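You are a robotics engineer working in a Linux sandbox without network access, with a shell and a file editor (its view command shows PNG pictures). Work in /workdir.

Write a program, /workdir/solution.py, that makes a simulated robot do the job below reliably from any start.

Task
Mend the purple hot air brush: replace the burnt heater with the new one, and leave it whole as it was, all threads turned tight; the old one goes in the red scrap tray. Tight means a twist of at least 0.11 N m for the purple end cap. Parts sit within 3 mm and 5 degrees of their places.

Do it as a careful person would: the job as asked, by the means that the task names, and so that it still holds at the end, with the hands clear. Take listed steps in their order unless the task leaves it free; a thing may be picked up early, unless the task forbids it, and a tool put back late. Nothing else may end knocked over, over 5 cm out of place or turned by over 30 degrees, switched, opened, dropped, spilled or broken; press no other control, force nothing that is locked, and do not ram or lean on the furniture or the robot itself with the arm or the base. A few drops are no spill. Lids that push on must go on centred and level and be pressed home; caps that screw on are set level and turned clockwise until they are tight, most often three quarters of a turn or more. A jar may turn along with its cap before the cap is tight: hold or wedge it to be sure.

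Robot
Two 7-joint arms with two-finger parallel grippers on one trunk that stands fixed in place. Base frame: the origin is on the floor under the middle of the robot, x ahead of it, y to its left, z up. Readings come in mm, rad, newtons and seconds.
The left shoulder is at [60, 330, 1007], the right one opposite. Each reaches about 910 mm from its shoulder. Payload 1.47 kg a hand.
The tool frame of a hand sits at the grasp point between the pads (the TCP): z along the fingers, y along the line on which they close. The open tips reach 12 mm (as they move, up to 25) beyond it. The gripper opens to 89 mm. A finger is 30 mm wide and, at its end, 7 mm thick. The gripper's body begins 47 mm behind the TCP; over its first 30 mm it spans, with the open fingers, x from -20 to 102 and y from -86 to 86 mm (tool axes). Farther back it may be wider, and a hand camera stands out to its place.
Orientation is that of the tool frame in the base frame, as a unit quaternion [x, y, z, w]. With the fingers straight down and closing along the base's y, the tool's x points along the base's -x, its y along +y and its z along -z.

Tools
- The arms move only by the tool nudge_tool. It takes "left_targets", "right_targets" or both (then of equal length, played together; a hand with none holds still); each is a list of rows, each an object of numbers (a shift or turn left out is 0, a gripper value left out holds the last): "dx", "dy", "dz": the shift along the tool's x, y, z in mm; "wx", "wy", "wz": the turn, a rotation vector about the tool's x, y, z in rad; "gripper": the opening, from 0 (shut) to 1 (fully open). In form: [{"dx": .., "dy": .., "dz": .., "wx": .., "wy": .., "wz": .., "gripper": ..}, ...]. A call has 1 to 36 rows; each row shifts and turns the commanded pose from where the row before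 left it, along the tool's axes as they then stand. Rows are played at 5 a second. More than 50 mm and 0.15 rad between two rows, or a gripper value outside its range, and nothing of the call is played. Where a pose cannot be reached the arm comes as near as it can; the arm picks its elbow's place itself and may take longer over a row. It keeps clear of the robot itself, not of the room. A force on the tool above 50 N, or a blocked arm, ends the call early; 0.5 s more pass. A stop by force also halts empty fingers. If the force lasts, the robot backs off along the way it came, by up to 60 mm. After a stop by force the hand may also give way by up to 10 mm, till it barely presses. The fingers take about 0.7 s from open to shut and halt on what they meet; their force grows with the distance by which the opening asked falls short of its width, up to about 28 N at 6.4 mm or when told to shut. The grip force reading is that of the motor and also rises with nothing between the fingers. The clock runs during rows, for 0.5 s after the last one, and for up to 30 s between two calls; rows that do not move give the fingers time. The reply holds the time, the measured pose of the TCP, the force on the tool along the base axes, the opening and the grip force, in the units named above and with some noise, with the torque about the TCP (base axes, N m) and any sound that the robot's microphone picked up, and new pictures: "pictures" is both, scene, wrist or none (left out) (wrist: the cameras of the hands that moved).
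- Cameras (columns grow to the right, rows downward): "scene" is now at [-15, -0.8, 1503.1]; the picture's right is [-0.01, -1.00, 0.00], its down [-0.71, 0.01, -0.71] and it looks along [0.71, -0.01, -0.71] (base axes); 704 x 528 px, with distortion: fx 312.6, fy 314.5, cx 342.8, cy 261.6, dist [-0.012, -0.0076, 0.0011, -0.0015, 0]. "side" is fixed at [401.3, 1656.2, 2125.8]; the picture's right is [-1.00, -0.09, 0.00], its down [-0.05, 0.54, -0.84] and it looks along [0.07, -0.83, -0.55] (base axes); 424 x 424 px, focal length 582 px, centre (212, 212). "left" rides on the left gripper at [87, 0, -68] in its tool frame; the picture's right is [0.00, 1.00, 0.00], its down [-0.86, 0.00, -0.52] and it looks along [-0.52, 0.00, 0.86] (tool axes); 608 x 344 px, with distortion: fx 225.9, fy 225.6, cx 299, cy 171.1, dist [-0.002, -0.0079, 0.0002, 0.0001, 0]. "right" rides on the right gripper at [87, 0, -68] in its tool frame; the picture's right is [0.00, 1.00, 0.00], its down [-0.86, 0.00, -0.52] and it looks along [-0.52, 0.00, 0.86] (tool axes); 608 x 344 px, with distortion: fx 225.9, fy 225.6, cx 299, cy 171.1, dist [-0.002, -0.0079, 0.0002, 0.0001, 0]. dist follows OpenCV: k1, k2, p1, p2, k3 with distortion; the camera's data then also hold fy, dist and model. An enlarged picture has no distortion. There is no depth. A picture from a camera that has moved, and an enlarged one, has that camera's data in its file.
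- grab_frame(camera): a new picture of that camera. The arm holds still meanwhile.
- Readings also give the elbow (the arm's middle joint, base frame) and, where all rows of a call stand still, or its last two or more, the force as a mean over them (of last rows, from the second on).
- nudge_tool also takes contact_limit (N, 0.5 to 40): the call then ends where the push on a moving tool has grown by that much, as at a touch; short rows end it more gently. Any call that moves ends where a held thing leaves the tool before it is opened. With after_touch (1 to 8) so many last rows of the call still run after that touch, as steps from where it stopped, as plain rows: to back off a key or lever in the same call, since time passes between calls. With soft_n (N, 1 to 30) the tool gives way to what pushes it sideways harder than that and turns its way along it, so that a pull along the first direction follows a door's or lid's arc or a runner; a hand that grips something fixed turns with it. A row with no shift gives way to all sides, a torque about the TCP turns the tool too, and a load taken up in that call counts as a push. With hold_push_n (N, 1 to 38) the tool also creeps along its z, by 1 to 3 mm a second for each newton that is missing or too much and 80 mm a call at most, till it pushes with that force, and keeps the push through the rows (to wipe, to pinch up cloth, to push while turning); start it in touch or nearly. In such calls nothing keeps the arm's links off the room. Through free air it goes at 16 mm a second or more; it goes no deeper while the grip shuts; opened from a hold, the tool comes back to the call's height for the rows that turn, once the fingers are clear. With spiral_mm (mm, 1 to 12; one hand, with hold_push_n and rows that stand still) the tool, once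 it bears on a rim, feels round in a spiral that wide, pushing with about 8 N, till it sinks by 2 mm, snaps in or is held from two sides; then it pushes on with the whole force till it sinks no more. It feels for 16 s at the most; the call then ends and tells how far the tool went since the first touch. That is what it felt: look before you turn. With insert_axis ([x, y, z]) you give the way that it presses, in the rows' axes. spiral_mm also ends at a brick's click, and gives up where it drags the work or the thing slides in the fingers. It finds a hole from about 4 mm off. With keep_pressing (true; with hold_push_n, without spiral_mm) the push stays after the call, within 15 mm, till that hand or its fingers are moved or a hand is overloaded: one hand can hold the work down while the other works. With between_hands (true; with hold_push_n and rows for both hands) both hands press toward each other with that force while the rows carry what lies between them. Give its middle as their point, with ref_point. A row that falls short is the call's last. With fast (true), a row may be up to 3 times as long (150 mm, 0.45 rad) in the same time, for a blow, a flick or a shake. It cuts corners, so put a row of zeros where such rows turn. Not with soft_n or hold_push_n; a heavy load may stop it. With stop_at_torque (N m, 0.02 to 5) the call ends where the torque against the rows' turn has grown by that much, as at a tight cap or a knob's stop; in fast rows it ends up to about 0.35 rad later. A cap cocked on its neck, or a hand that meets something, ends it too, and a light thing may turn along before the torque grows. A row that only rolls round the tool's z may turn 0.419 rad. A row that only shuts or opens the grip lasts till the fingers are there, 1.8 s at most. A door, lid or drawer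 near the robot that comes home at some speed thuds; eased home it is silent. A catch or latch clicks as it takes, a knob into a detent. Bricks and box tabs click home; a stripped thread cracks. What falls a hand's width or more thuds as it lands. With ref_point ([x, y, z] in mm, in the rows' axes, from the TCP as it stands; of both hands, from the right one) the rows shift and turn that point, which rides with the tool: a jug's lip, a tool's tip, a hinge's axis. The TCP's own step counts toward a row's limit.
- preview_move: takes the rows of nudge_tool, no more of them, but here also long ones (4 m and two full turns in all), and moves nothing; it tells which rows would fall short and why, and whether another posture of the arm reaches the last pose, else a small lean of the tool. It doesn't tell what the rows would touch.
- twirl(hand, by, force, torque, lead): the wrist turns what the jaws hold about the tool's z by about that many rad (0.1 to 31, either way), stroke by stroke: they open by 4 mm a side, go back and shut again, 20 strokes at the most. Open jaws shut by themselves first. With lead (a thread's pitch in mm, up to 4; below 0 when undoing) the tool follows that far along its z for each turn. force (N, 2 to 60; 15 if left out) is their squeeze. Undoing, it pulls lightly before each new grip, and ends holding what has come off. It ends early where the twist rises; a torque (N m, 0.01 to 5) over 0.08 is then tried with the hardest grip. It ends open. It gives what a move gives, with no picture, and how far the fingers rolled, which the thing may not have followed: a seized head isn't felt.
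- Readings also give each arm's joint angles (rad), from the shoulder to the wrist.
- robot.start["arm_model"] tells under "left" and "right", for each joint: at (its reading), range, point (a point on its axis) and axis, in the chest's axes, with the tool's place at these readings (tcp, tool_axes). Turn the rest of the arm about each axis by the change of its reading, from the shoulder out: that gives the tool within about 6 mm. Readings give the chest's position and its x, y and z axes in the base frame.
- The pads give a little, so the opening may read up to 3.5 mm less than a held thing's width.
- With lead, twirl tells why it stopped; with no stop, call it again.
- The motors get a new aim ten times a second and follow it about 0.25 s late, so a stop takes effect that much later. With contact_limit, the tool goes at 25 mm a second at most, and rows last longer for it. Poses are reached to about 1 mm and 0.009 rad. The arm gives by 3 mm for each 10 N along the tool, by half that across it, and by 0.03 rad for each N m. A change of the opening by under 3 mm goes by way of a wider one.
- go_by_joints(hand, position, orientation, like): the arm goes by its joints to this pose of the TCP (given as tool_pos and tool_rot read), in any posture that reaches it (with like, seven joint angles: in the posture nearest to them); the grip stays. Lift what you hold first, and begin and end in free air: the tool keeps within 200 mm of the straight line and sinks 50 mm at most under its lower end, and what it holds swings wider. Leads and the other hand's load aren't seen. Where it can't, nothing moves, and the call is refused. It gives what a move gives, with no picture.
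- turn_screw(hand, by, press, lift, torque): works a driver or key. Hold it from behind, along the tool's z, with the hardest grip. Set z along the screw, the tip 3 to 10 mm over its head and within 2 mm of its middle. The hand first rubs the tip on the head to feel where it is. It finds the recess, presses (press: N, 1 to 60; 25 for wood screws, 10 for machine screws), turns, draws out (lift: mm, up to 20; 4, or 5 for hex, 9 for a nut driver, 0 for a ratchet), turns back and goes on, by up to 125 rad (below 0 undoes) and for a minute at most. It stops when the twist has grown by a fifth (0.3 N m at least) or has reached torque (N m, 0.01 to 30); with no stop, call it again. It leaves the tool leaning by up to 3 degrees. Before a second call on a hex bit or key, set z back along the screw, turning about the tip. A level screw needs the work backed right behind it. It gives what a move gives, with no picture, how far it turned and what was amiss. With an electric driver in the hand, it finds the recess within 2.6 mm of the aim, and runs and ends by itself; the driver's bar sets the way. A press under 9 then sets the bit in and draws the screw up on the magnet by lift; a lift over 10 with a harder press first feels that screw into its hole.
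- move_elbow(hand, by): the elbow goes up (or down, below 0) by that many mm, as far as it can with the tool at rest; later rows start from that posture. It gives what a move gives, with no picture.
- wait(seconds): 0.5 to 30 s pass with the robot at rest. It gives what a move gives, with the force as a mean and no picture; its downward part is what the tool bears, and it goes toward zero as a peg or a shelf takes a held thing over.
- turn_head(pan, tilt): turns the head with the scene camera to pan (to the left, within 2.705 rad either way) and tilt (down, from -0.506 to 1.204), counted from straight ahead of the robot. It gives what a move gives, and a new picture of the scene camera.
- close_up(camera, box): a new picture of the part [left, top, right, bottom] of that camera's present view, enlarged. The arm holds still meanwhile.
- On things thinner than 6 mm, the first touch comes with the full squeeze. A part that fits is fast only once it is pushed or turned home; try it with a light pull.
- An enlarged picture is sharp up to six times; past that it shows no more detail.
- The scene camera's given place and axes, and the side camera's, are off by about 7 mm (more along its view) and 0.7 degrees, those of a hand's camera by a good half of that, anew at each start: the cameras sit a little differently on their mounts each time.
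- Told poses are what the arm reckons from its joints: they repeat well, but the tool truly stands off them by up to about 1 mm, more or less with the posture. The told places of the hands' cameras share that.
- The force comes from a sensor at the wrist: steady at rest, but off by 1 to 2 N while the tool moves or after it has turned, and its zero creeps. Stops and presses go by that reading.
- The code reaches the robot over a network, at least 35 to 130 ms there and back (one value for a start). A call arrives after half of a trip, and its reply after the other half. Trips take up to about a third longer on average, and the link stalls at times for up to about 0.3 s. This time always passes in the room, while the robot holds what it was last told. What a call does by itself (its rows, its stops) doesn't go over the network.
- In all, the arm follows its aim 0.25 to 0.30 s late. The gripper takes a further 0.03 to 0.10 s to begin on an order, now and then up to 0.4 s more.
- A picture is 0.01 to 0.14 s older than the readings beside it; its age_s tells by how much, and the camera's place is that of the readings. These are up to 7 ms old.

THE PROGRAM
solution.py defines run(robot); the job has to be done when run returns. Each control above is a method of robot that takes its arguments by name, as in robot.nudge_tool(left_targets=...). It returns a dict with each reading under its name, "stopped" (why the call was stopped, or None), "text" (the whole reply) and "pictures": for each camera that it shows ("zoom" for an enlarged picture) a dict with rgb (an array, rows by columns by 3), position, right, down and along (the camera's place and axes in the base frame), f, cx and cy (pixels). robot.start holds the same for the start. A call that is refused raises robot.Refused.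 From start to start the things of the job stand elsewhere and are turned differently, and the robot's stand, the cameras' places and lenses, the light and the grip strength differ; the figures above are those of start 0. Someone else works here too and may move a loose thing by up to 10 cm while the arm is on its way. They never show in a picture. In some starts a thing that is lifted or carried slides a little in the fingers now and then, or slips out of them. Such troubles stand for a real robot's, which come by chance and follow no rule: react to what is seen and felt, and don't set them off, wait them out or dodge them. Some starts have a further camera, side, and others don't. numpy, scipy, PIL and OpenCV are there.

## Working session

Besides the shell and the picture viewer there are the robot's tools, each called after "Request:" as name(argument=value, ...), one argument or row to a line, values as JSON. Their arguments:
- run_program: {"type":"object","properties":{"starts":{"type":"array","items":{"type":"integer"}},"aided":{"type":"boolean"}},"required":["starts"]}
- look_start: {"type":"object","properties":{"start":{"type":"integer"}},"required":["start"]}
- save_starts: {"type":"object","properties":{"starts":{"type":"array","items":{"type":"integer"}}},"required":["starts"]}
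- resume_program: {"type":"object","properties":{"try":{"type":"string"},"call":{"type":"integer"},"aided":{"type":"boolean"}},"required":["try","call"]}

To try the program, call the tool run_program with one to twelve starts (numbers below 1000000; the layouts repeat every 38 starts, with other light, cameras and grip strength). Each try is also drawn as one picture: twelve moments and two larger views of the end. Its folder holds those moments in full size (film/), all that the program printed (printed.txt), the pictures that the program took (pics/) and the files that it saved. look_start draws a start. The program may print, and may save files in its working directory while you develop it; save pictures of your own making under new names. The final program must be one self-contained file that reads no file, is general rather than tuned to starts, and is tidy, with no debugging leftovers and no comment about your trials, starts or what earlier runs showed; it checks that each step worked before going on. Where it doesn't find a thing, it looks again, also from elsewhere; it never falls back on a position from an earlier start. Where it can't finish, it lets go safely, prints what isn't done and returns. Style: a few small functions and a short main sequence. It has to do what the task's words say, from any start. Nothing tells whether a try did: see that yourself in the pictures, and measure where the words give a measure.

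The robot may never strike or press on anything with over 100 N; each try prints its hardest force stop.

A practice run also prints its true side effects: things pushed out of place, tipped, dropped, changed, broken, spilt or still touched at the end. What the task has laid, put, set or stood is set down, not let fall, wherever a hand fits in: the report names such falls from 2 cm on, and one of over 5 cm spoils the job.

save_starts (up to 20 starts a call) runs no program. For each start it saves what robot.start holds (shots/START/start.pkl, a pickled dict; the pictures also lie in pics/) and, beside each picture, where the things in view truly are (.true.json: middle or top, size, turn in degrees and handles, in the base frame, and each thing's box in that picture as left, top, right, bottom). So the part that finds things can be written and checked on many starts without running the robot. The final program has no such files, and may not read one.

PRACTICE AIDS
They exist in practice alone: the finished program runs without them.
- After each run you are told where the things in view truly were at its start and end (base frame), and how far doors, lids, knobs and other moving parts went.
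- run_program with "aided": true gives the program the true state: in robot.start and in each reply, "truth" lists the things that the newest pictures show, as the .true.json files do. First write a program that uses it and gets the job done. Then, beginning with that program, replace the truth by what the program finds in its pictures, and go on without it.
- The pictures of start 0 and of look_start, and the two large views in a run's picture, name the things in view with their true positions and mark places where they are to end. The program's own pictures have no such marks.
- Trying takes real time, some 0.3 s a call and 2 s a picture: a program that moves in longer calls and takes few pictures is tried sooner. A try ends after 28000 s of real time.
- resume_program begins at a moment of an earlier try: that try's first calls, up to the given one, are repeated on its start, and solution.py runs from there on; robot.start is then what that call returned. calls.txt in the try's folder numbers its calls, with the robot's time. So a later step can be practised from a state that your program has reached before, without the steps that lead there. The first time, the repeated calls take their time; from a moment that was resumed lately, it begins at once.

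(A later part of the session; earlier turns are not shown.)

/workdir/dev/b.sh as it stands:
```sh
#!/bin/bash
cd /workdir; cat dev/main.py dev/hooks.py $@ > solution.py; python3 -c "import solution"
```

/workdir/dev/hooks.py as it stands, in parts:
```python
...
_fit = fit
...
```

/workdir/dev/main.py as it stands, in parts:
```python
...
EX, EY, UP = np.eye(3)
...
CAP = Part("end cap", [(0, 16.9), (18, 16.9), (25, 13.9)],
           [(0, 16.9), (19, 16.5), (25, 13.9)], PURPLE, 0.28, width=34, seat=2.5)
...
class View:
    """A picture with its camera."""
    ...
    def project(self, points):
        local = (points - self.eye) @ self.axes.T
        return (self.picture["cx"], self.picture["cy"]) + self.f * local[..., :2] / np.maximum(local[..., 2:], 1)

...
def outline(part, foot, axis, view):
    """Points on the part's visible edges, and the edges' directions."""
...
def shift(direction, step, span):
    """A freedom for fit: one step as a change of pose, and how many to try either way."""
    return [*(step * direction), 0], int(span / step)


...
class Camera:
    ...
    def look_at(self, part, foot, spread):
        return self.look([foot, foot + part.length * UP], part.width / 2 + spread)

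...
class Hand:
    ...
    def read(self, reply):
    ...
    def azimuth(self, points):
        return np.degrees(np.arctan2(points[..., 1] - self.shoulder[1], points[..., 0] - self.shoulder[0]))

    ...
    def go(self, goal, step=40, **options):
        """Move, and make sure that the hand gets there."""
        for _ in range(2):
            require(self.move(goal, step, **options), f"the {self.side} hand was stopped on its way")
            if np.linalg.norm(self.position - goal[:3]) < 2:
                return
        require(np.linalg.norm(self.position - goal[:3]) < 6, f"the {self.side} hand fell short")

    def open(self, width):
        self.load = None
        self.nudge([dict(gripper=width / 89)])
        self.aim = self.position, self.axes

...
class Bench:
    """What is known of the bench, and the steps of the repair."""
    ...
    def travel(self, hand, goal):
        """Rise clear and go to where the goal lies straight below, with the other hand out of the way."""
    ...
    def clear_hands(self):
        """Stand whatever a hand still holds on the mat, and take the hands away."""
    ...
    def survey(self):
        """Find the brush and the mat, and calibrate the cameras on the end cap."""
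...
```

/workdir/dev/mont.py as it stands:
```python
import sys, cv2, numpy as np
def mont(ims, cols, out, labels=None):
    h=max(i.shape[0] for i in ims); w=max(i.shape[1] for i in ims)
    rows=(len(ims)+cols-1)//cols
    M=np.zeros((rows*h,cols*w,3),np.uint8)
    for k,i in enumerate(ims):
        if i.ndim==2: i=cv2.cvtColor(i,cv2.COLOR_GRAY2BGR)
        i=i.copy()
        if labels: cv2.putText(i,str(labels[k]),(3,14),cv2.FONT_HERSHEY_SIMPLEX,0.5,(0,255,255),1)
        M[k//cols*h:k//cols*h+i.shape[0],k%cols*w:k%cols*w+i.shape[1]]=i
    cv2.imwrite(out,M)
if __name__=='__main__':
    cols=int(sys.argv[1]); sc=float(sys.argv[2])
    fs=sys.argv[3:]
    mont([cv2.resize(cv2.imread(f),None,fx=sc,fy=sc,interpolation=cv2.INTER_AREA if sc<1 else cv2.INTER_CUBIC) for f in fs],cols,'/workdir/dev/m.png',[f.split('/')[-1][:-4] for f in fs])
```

```bash
cd /workdir && sed -n '/put_on/,$p' runs/017_start17/printed.txt | grep -v '^  m' | sed -E 's/ +/ /g; s/\[ /[/g; s/ \]/]/g' | cut -c1-150 | head -50; grep -A1 -B1 Setback runs/017_start17/printed.txt | head -5 | cut -c1-300
```

```text
S[334.2] put_on ['new heater']
 f36 rod's thread l[44, 45] k3 [621.3 139.5 979.6] d [0.2 -0.3 -0.5] lean 0.0 s 0.44 
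 r choose_grasp ('left', array([676.9, 143.5, 843.5, -143.7, 20.]))
 f37 new heater l[46] k2 [676.5 142.6 762.] d [2.1 1. 0.] lean 0.0 s 0.62 err [0.5 -0.4 0.] tilt 0 yaw -58.0
 f38 new heater l[47] k2 [676. 142.3 762.] d [-0.6 -0.4 0.] lean 0.0 s 0.62 err [-0. -0.7 0.] tilt 0 yaw -58.0
S[353.9] thread []
 f39 new heater l[48] k2 [622.1 139.8 1008.5] d [0.3 -0.2 0.] lean 0.0 s 0.47 err [0.9 -0.3 0.5] tilt 1 yaw 67.0
 f40 new heater l[48] k4 [621.7 140. 1006.5] d [-0.2 -0.1 -2.1] lean 0.5 s 0.47 err [0.1 -0.1 -1.6] tilt 1 yaw 67.0
 r tug True
 f41 rod's thread l[49, 50] k3 [623. 137.6 982.2] d [1.8 -1.9 1.6] lean 0.0 s 0.27 
 f42 new heater l[49, 50] k3 [619.3 138.8 883.] d [-1.9 -0.7 -2.6] lean 0.0 s 0.43 err [1.3 -1.2 3.] tilt 1 yaw 67.0
Setback: the new heater is not on its seat.
S[397.9] put_on ['new heater']
 f43 rod's thread l[51, 52] k3 [623.4 137.8 982.8] d [2.2 -1.7 2.2] lean 0.0 s 0.26 
 r choose_grasp ('left', array([619.3, 138.8, 956. , -18.7, 20.]))
S[414.6] thread []
 f44 new heater l[53] k2 [623.9 138.4 1008.8] d [2.1 -0.9 -0.] lean 0.0 s 0.40 err [2.9 -0.7 2.8] tilt 1 yaw 56.0
 f45 new heater l[53] k4 [622.4 138.7 1002.] d [0.6 -0.6 -6.8] lean 2.2 s 0.44 err [-0. 0.1 -4.] tilt 1 yaw 56.0
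 f46 new heater l[54] k2 [621.3 139.2 883.3] d [-0.2 0.1 0.] lean 0.0 s 0.46 err [2.4 -0.8 3.3] tilt 1 yaw 56.0
 f47 new heater l[54] k4 [619.6 139.5 877.1] d [-1.9 0.4 -6.3] lean 1.6 s 0.51 err [-0.4 -0.2 -3.] tilt 1 yaw 56.0
 f48 new heater l[55] k2 [620.1 139. 883.1] d [-1.4 1.3 -0.] lean 0.0 s 0.39 err [1.2 0.2 3.1] tilt 1 yaw 56.0
 f49 new heater l[55] k4 [618.5 138.7 878.2] d [-3. 1. -5.] lean 0.2 s 0.50 err [-0.2 -0.1 -1.8] tilt 1 yaw 56.0
 r tug False
Setback: the new heater has not snapped in.
 r free_spot (array([751.3, 11.5, 762.]), [623.0, -61.0, 766.0])
S[458.7] set_down []
 f50 new heater l[57] k2 [751.2 10.5 813.3] d [0.1 -0.2 0.] lean 0.0 s 0.44 err [0.2 -0.4 -0.7] tilt 0 yaw 54.0
 f51 new heater l[57] k4 [751.7 10.3 812.4] d [0.6 -0.4 -0.9] lean 0.9 s 0.47 err [0.1 -0.4 -1.6] tilt 0 yaw 54.0
 f52 new heater l[58] k2 [750.6 10.6 762.] d [-0.7 -1. 0.] lean 0.0 s 0.65 err [0.6 -0.4 0.] tilt 0 yaw 54.0
S[483.3] put_on ['new heater']
 f53 rod's thread l[59, 60] k3 [618.8 138.3 981.2] d [-2.5 -1.2 0.6] lean 0.0 s 0.40 
 r choose_grasp ('left', array([750.6, 10.6, 835. , -18.9, 20.]))
 f54 new heater l[61] k2 [751. 10.5 762.] d [0.4 -0.1 0.] lean 0.0 s 0.65 err [1. -0.5 0.] tilt 0 yaw 54.0
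 f55 new heater l[62] k2 [751.3 10.6 762.] d [0.3 0.1 0.] lean 0.0 s 0.56 err [1.3 -0.4 0.] tilt 0 yaw 54.0
S[504.9] thread []
 f56 new heater l[63] k2 [619.1 138.6 1010.8] d [-0.3 0.3 0.] lean 0.0 s 0.44 err [1.3 -0.6 -0.2] tilt 0 yaw 54.0
 f57 new heater l[63] k4 [613.7 140.3 1007.7] d [-5.7 2.1 -3.1] lean 2.7 s 0.43 err [-2.4 0.6 -3.4] tilt 0 yaw 54.0
 r tug True
 f58 rod's thread l[64, 65] k3 [622.1 137.3 983.3] d [3.3 -1.1 1.1] lean 0.0 s 0.27 
 f59 new heater l[64, 65] k3 [618.9 138.7 884.2] d [0.1 0.4 -2.9] lean 0.0 s 0.42 err [1.9 -1.3 3.2] tilt 1 yaw 54.0
Setback: the new heater is not on its seat.
S[550.2] put_on ['new heater']
 f60 rod's thread l[66, 67] k3 [622.5 137.7 983.4] d [3.7 -0.7 1.2] lean 0.0 s 0.26 
 r choose_grasp ('left', array([618.9, 138.7, 957.2, -18.9, 20.]))
S[568.2] thread []
 f61 new heater l[68] k2 [620.2 138.2 1009.7] d [1.3 -0.3 0.] lean 0.0 s 0.38 err [2.2 -0.9 3.7] tilt 1 yaw 54.0
 f62 new heater l[68] k4 [612.7 140.4 1002.] d [-6.2 1.9 -7.7] lean 2.1 s 0.44 err [-4. 0.9 -4.] tilt 1 yaw 54.0
 f63 new heater l[69] k2 [619.5 139.2 884.6] d [0.1 0. 0.] lean 0.0 s 0.45 err [2.3 -0.9 3.6] tilt 2 yaw 54.0
 f64 new heater l[69] k4 [618.3 139.3 878.5] d [-1.1 0.1 -6.1] lean 2.2 s 0.51 err [-0.2 -0.3 -2.5] tilt 2 yaw 54.0
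 r tug True
 f42 new heater l[49, 50] k3 [619.3 138.8 883. ] d [-1.9 -0.7 -2.6] lean 0.0 s 0.43 err [ 1.3 -1.2  3. ] tilt 1 yaw 67.0
Setback: the new heater is not on its seat.
  m[396.2] l nudge n11  [ 320.   430.2 1118.3   -0.2   10.3] F [0.1 0.  0.3] Tz 0.0 w 80.0 q [-0.2 -0.8 -0.1  2.3 -0.   1.5 -0.3]  
--
 r tug False
```

```bash
cd /workdir && cat > dev/fv.py <<'E'
"""fv.py size cols run:fit,fit ... -> dev/m.png ; 'p12' shows picture 12"""
import sys,pickle,functools,glob; sys.path.insert(0,'/workdir/dev')
from main import *
from mont import mont
np.set_printoptions(precision=2,suppress=True,linewidth=200)
PARTS={p.name:p for p in list(globals().values()) if isinstance(p,Part)}
@functools.lru_cache(3)
def load(run): return pickle.load(open(f'/workdir/runs/{run}/log.pkl','rb'))
def pic(run,i): p=load(run)['pics'][i]; return dict(p,rgb=cv2.imdecode(p['rgb'],1))
def views(run,f):
    out=[]
    for i,(e,a) in zip(f['ids'],f['cams']):
        v=View(pic(run,i),np.zeros(6)); v.eye,v.axes=e,a; out.append(v)
    return out
def draw(part,foot,axis,v,crop):
    im=v.rgb[:,:,::-1].copy(); px=v.project(outline(part,foot,axis,v)[0])
    c=(px.min(0)+px.max(0))/2; h=max(np.ptp(px,axis=0).max()/2*1.3,45); k=crop/2/h
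    im=cv2.warpAffine(im,np.array([[k,0,crop/2-k*c[0]],[0,k,crop/2-k*c[1]]]),(crop,crop),flags=cv2.INTER_CUBIC); px=(px-c)*k+crop/2
    for p in px: cv2.circle(im,tuple(int(x*16) for x in p),10,(0,255,255),-1,cv2.LINE_AA,4)
    return im
if __name__=='__main__':
    size,cols=int(sys.argv[1]),int(sys.argv[2]); ims=[];L=[]
    for a in sys.argv[3:]:
        run,fs=a.split(':')
        for k in fs.split(','):
            if k[0]=='p':
                im=pic(run,int(k[1:]))['rgb'][:,:,::-1]; s=size/im.shape[1]; ims.append(cv2.resize(im,None,fx=s,fy=s,interpolation=cv2.INTER_AREA)); L.append(run[4:]+k); continue
            f=load(run)['fits'][int(k)]
            for v in views(run,f): ims.append(draw(PARTS[f['part']],*f['out'][:2],v,size)); L.append(f"{run[9:]} f{k} {f['out'][2]:.2f}")
    mont(ims,cols,'/workdir/dev/m.png',L)
E
cat > dev/c.sh <<'E'
#!/bin/bash
sed -E "s/ +/ /g; s/\[ /[/g; s/ \]/]/g; s/ q \[[^]]*\]//; s/nudge //; s/contact_limit/cl/; s/STOP .{0,110}/STOP/; s/'//g" | cut -c1-${1:-150}
E
chmod +x dev/c.sh
python3 dev/fv.py 240 6 017_start17:41,42 017_start0:51,56,70,36; sed -n '/ f39 /,/Setback/p;/ f47 /,/ f49/p' runs/017_start0/printed.txt | grep '^  m' | dev/c.sh;  sed -n '/ f81 /,/ f84/p' runs/017_start0/printed.txt | dev/c.sh; grep go_by runs/017_start0/printed.txt | head -5 | cut -c1-200
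```

```text
 m[386.6] l n1 [569.2 89.9 1080.8 -25.1 20.1] F [-0.1 0. -0.2] Tz 0.0 w 18.5 
 m[388.0] l n4 {cl: 5} [569.3 89.9 1068.4 -25.1 20.1] F [-0.2 0.1 -0.3] Tz 0.0 w 18.5 
 m[395.9] l n36 {cl: 4} [569.6 90.1 995.6 -25.1 20.1] F [0.2 0. -0.2] Tz 0.0 w 18.5 
 m[401.2] l n26 {cl: 4} [569.9 90.3 952.3 -25.3 20.1] F [0.6 0. -1.4] Tz -0.03 w 18.5 STOP [heard: snap]
 m[404.1] l n11 {cl: 8} [569.7 90.5 952.4 -25.1 20.4] F [0. 1.4 6.7] Tz -0.02 w 18.5 
 m[404.9] l n1 [569.6 90.5 952.4 -25.1 20.5] F [0.6 1. 5.4] Tz -0.01 w 18.5 
 m[407.3] l n9 {cl: 3} [569.1 90.9 952.4 -25.1 20.5] F [0.7 0.3 0.6] Tz -0.01 w 18.5 
 m[408.1] l n1 [569.3 90.6 952.5 -25.1 20.4] F [0. 1.6 0.1] Tz -0.01 w 18.5 
 m[464.0] l n1 [569.6 89. 1081.5 -25.3 20.] F [0.2 -0.1 -0.4] Tz 0.01 w 18.5 
 m[465.5] l n4 {cl: 5} [569.6 89.6 1068.8 -25.2 20.2] F [-0.2 0. -0.1] Tz 0.0 w 18.5 
 m[473.4] l n36 {cl: 4} [569.7 89.5 995.7 -25.2 20.2] F [0.2 0.1 -0.4] Tz 0.0 w 18.5 
 m[478.7] l n26 {cl: 4} [569.7 89.7 953.1 -25.3 20.5] F [0.6 -0.2 -1.] Tz -0.02 w 18.5 STOP [heard: snap]
 m[481.5] l n11 {cl: 8} [569.9 89.5 953.2 -25.4 20.4] F [0. 1.2 6.2] Tz -0.02 w 18.5 
 m[482.3] l n1 [569.8 89.4 953.2 -25.4 20.4] F [0.4 0.9 4.9] Tz -0.01 w 18.5 
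 m[484.8] l n9 {cl: 3} [569.2 89.5 953.2 -25.3 20.5] F [0.9 0.2 1.1] Tz 0.0 w 18.5 STOP 
 m[485.6] l n1 [569.4 90. 953.3 -25.5 20.4] F [0.8 0.3 -1.6] Tz 0.03 w 18.5 
 m[488.0] l n9 {cl: 8} [569.8 90. 953.4 -25.6 20.2] F [-0.1 1.4 5.] Tz 0.0 w 18.5 
 m[489.5] l n1 [569.8 89.9 953.4 -25.7 20.1] F [0.1 0. -0.1] Tz 0.0 w 35.3 
 m[491.3] l n6 [568.6 90.1 1030.7 -25.7 20.1] F [0.1 -0.1 -0.1] Tz 0.01 w 35.3 
 m[492.1] l n1 [570.1 90.1 1034.5 -25.4 20.1] F [0.1 -0.3 0.1] Tz 0.01 w 35.3 
 m[493.3] l n1 [570.4 89.7 1034.2 -25.4 20.1] F [0. 0. -0.1] Tz 0.0 w 80.0 
 m[494.7] l n3 [569.6 90.3 1052.3 -25.1 34.9] F [0.2 -0.3 -0.2] Tz 0.02 w 80.0 
 m[496.4] l n5 [569.9 89.9 1052.3 -25.2 -0.1] F [-0.1 -0.2 0.1] Tz 0.0 w 80.0 
 f81 end cap l[89] k3 [567. 89.5 981.7] d [0.7 -0.9 -0.1] lean 0.0 s 0.57 err [-0. -0.5 -0.8] tilt 1 yaw 1.0
 m[729.5] l n14 {fast: True} [565.5 92.1 1008.8 110. 0.1] F [0.4 -0.3 -0.3] Tz 0.0 w 50.4 
 m[730.4] l n1 {fast: True} [566.8 89.6 1011.5 109.4 0.] F [0.2 -0.2 -0.3] Tz 0.0 w 50.4 
 m[731.6] l n1 [567.1 89.8 1011.8 109.5 -0.1] F [0.8 0. 0.1] Tz 0.01 w 34.4 
 m[739.8] l n36 {hold_push_n: 4, stop_at_torque: 0.08} [567.1 89.8 1011. -139.8 -0.6] F [1.5 0. 3.9] Tz 0.02 w 34.4 
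 m[741.0] l n3 {hold_push_n: 4, stop_at_torque: 0.08} [567.1 89.6 1011. -160.4 -0.5] F [1.5 -0.2 4.2] Tz 0.02 w 34.4 
 m[742.5] l n1 [567. 89.6 1011.2 -160.4 -0.5] F [0.6 -0.5 -0.5] Tz 0.0 w 49.6 
 f82 end cap l[90] k3 [566.6 88.7 980.8] d [0.3 -1.6 -0.9] lean 0.0 s 0.57 err [-0.4 -0.3 -0.7] tilt 1 yaw 91.0
 m[746.0] l n14 {fast: True} [565.2 90. 1008.4 110.1 -0.3] F [0.3 -0.6 -0.1] Tz 0.0 w 49.6 
 m[746.8] l n1 {fast: True} [566.9 90.6 1010.7 109.5 0.2] F [0.4 -0.3 -0.2] Tz 0.01 w 49.6 
 m[747.8] l n1 [566.8 90.6 1010.7 109.5 0.2] F [0.3 -0.3 0.] Tz 0.01 w 34.4 
 m[755.9] l n36 {hold_push_n: 4, stop_at_torque: 0.08} [567.1 90.8 1009.7 -139.6 -0.] F [-0.4 0.2 4.9] Tz -0.01 w 34.4 
 m[757.2] l n3 {hold_push_n: 4, stop_at_torque: 0.08} [567.1 90.7 1009.6 -156.9 0.1] F [0.9 -0.5 0.7] Tz -0.07 w 34.4 STOP
 m[758.2] l n1 [567.1 90.7 1009.6 -156.3 0.1] F [0.6 -0.5 -0.5] Tz 0.0 w 49.6 
 f83 end cap l[91] k3 [568.2 90.6 980.3] d [1.9 0.2 -0.5] lean 0.0 s 0.57 err [0.2 -0.4 -0.2] tilt 1 yaw -175.0
 m[761.8] l n14 {fast: True} [566.2 90.3 1010.7 109.7 -0.1] F [0.2 -0.3 -0.1] Tz 0.0 w 49.6 
 m[762.8] l n1 [567.3 90.7 1011.2 109.4 0.] F [2.2 1.1 -0.1] Tz 0.07 w 34.0 
 m[764.0] l n36 {hold_push_n: 4, stop_at_torque: 0.08} [566.6 90.3 1011.2 101.1 -0.] F [0.6 0.3 0.6] Tz -0.1 w 34.0 STOP
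 m[764.8] l n1 [566.9 90.3 1011.2 95.7 0.1] F [1.1 0.1 -0.3] Tz 0.16 w 34.0 
 m[765.6] l n1 [567.5 90.3 1011. 89.6 0.2] F [2.4 -0.4 0.] Tz 0.21 w 34.0 
 m[766.4] l n1 [567.4 90.4 1011. 83.8 0.2] F [0.7 0. -0.1] Tz 0.23 w 34.0 
 m[767.4] l n1 [566.6 90.5 1011.1 83.4 0.2] F [0.3 0. 0.] Tz 0.01 w 49.6 
 m[769.3] l n6 {fast: True} [566.6 90.3 1016.7 -25.4 10.1] F [-0.2 0.1 0.2] Tz 0.01 w 50.0 
 f84 end cap l[92] k3 [567.7 90.5 980.1] d [1.5 0.1 -0.3] lean 0.0 s 0.49 err [0.7 0.5 -1.4] tilt 1 yaw 159.0
  m[3.2] l go_by n0  [ 319.9  430.2 1119.7    0.     9.8] F [-0.8  0.6  0.8] Tz -0.01 w 88.8 q [-0.1 -0.8 -0.2  2.3 -0.1  1.5 -0.2]  
  m[7.3] r go_by n0  [ 319.6 -430.  1120.    -0.1    9.9] F [ 0.  -0.3  0.2] Tz 0.02 w 88.8 q [-0.1 -0.8 -0.2  2.3 -0.1  1.5 -0.2]  
  m[33.8] l go_by n0  [ 319.9  430.2 1120.3   -0.    10. ] F [-0.7  0.4  0.6] Tz -0.01 w 80.0 q [-0.1 -0.8 -0.2  2.3 -0.1  1.5 -0.3]  
  m[59.2] r go_by n0  [ 320.  -429.5 1120.1    0.2    9.9] F [ 0.4  0.1 -0.1] Tz 0.02 w 80.0 q [-0.1 -0.8 -0.2  2.3 -0.1  1.5 -0.3]  
  m[71.8] l go_by n0  [ 320.   430.3 1120.2    0.3   10.2] F [-0.8  0.4  0.6] Tz -0.01 w 80.0 q [-0.1 -0.8 -0.2  2.3 -0.1  1.5 -0.2]  
```

View /workdir/dev/m.png

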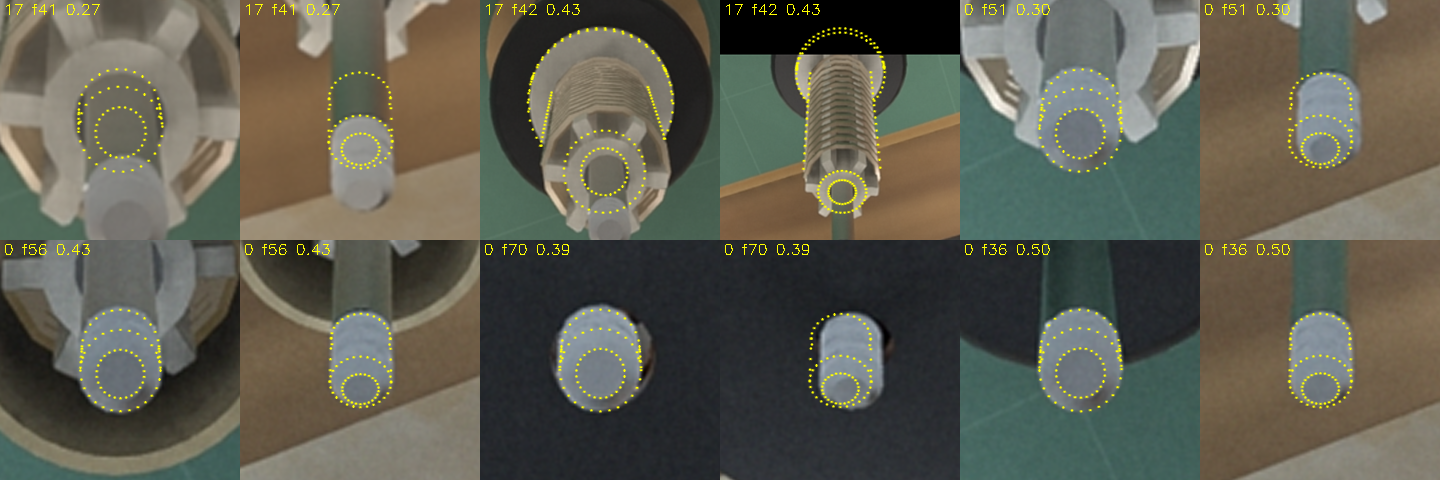

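```bash
cd /workdir && grep -c "heard: snap" runs/01[367]*/printed.txt | tr '\n' ' '; grep -h -o "heard: [a-z ,]*" runs/01[367]*/printed.txt | sort | uniq -c; python3 - <<'E'
import re,glob,numpy as np
for f in glob.glob('/workdir/runs/017*/printed.txt'):
  for s in 'lr':
    q=np.array([np.fromstring(m,sep=' ') for m in re.findall(r'\] '+s+r' .* q \[([^]]*)\]',open(f).read())]); print(s,q.min(0),q.max(0))
E
cat > dev/x1.py <<'E'

def _run(robot):
    b=Bench(robot); b.clear_hands(); b.survey(); h=b.main
    pos=b.rod+72*UP; az=h.azimuth(pos); b.travel(h,np.r_[pos,az,0]); R=[]
    for k in range(8):
        h.go(np.r_[pos,az,35*(k%2)]); row=[]
        for j in range(4):
            p=h.position; told=h.camera.told['position']; v=h.camera.look_at(CAP,b.rod,8)
            f=_fit(CAP,b.rod,UP,[v],[shift(EX,1,3),shift(EY,1,3)])[0]
            print('X',k,j,v.picture['age_s'],np.round(p-pos,2).tolist(),np.round(v.picture['position']-told,2).tolist(),np.round(f-b.rod,2)[:2].tolist())
            if j in (1,2): h.read(robot.wait(seconds=0.5))
E
dev/b.sh dev/x1.py
```

```text
runs/013_start1/printed.txt:1 runs/013_start7/printed.txt:1 runs/016_start0/printed.txt:1 runs/016_start11/printed.txt:1 runs/016_start12/printed.txt:1 runs/016_start13/printed.txt:1 runs/016_start14/printed.txt:1 runs/016_start2/printed.txt:1 runs/016_start3/printed.txt:1 runs/016_start4/printed.txt:1 runs/016_start5/printed.txt:1 runs/016_start6/printed.txt:1 runs/016_start8/printed.txt:0 runs/016_start9/printed.txt:1 runs/017_start0/printed.txt:2 runs/017_start17/printed.txt:5      22 heard: pop
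     20 heard: snap
l [-0.4 -0.9 -0.4  1.  -0.4  0.4 -2.3] [0.6 0.9 1.2 2.5 0.2 1.6 2.4]
r [-0.7 -0.8 -0.2  0.7 -0.3  0.4 -1.3] [0.7 0.9 0.7 2.5 0.2 1.7 1.5]
l [-0.5 -0.9 -0.4  0.8 -0.4  0.5 -2.2] [0.5 1.1 1.1 2.4 0.3 1.6 2.3]
r [-0.8 -0.8 -0.2  0.7 -0.6  0.4 -1.1] [0.9 0.9 0.8 2.3 0.3 1.5 1.3]
```

Request:
run_program(
  starts=[0],
  aided=true,
)

```text
start 0: the program ran to its end; ended at 50 s after 31 calls; force stops 0; side effects: none; picture: runs/018_start0/film.png
truly, at the start (base frame, mm): bristle barrel middle [570.0, 90.0, 924.0], turned -90.0 degrees; new heater middle [644.0, 48.0, 800.0], turned 112.0 degrees; purple end cap middle [570.0, 90.0, 987.0], turned -90.0 degrees; scrap top [675.0, -130.0, 766.0], turned -90.0 degrees
truly, at the end (base frame, mm): bristle barrel middle [570.0, 90.0, 924.0], turned -90.0 degrees; new heater middle [644.0, 48.0, 800.0], turned 112.0 degrees; purple end cap middle [570.0, 90.0, 987.0], turned -90.0 degrees; scrap top [675.0, -130.0, 766.0], turned -90.0 degrees; purple brush handle middle [569.0, 90.0, 872.0], turned -90.0 degrees; brush repair board middle [620.0, 90.0, 777.0], turned -90.0 degrees; red scrap tray middle [675.0, -130.0, 777.0], turned -90.0 degrees
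```

```bash
cd /workdir && grep -E '^X|CRASH' runs/018_start0/printed.txt | tr -d ','
```

```text
CRASH Traceback (most recent call last):
```

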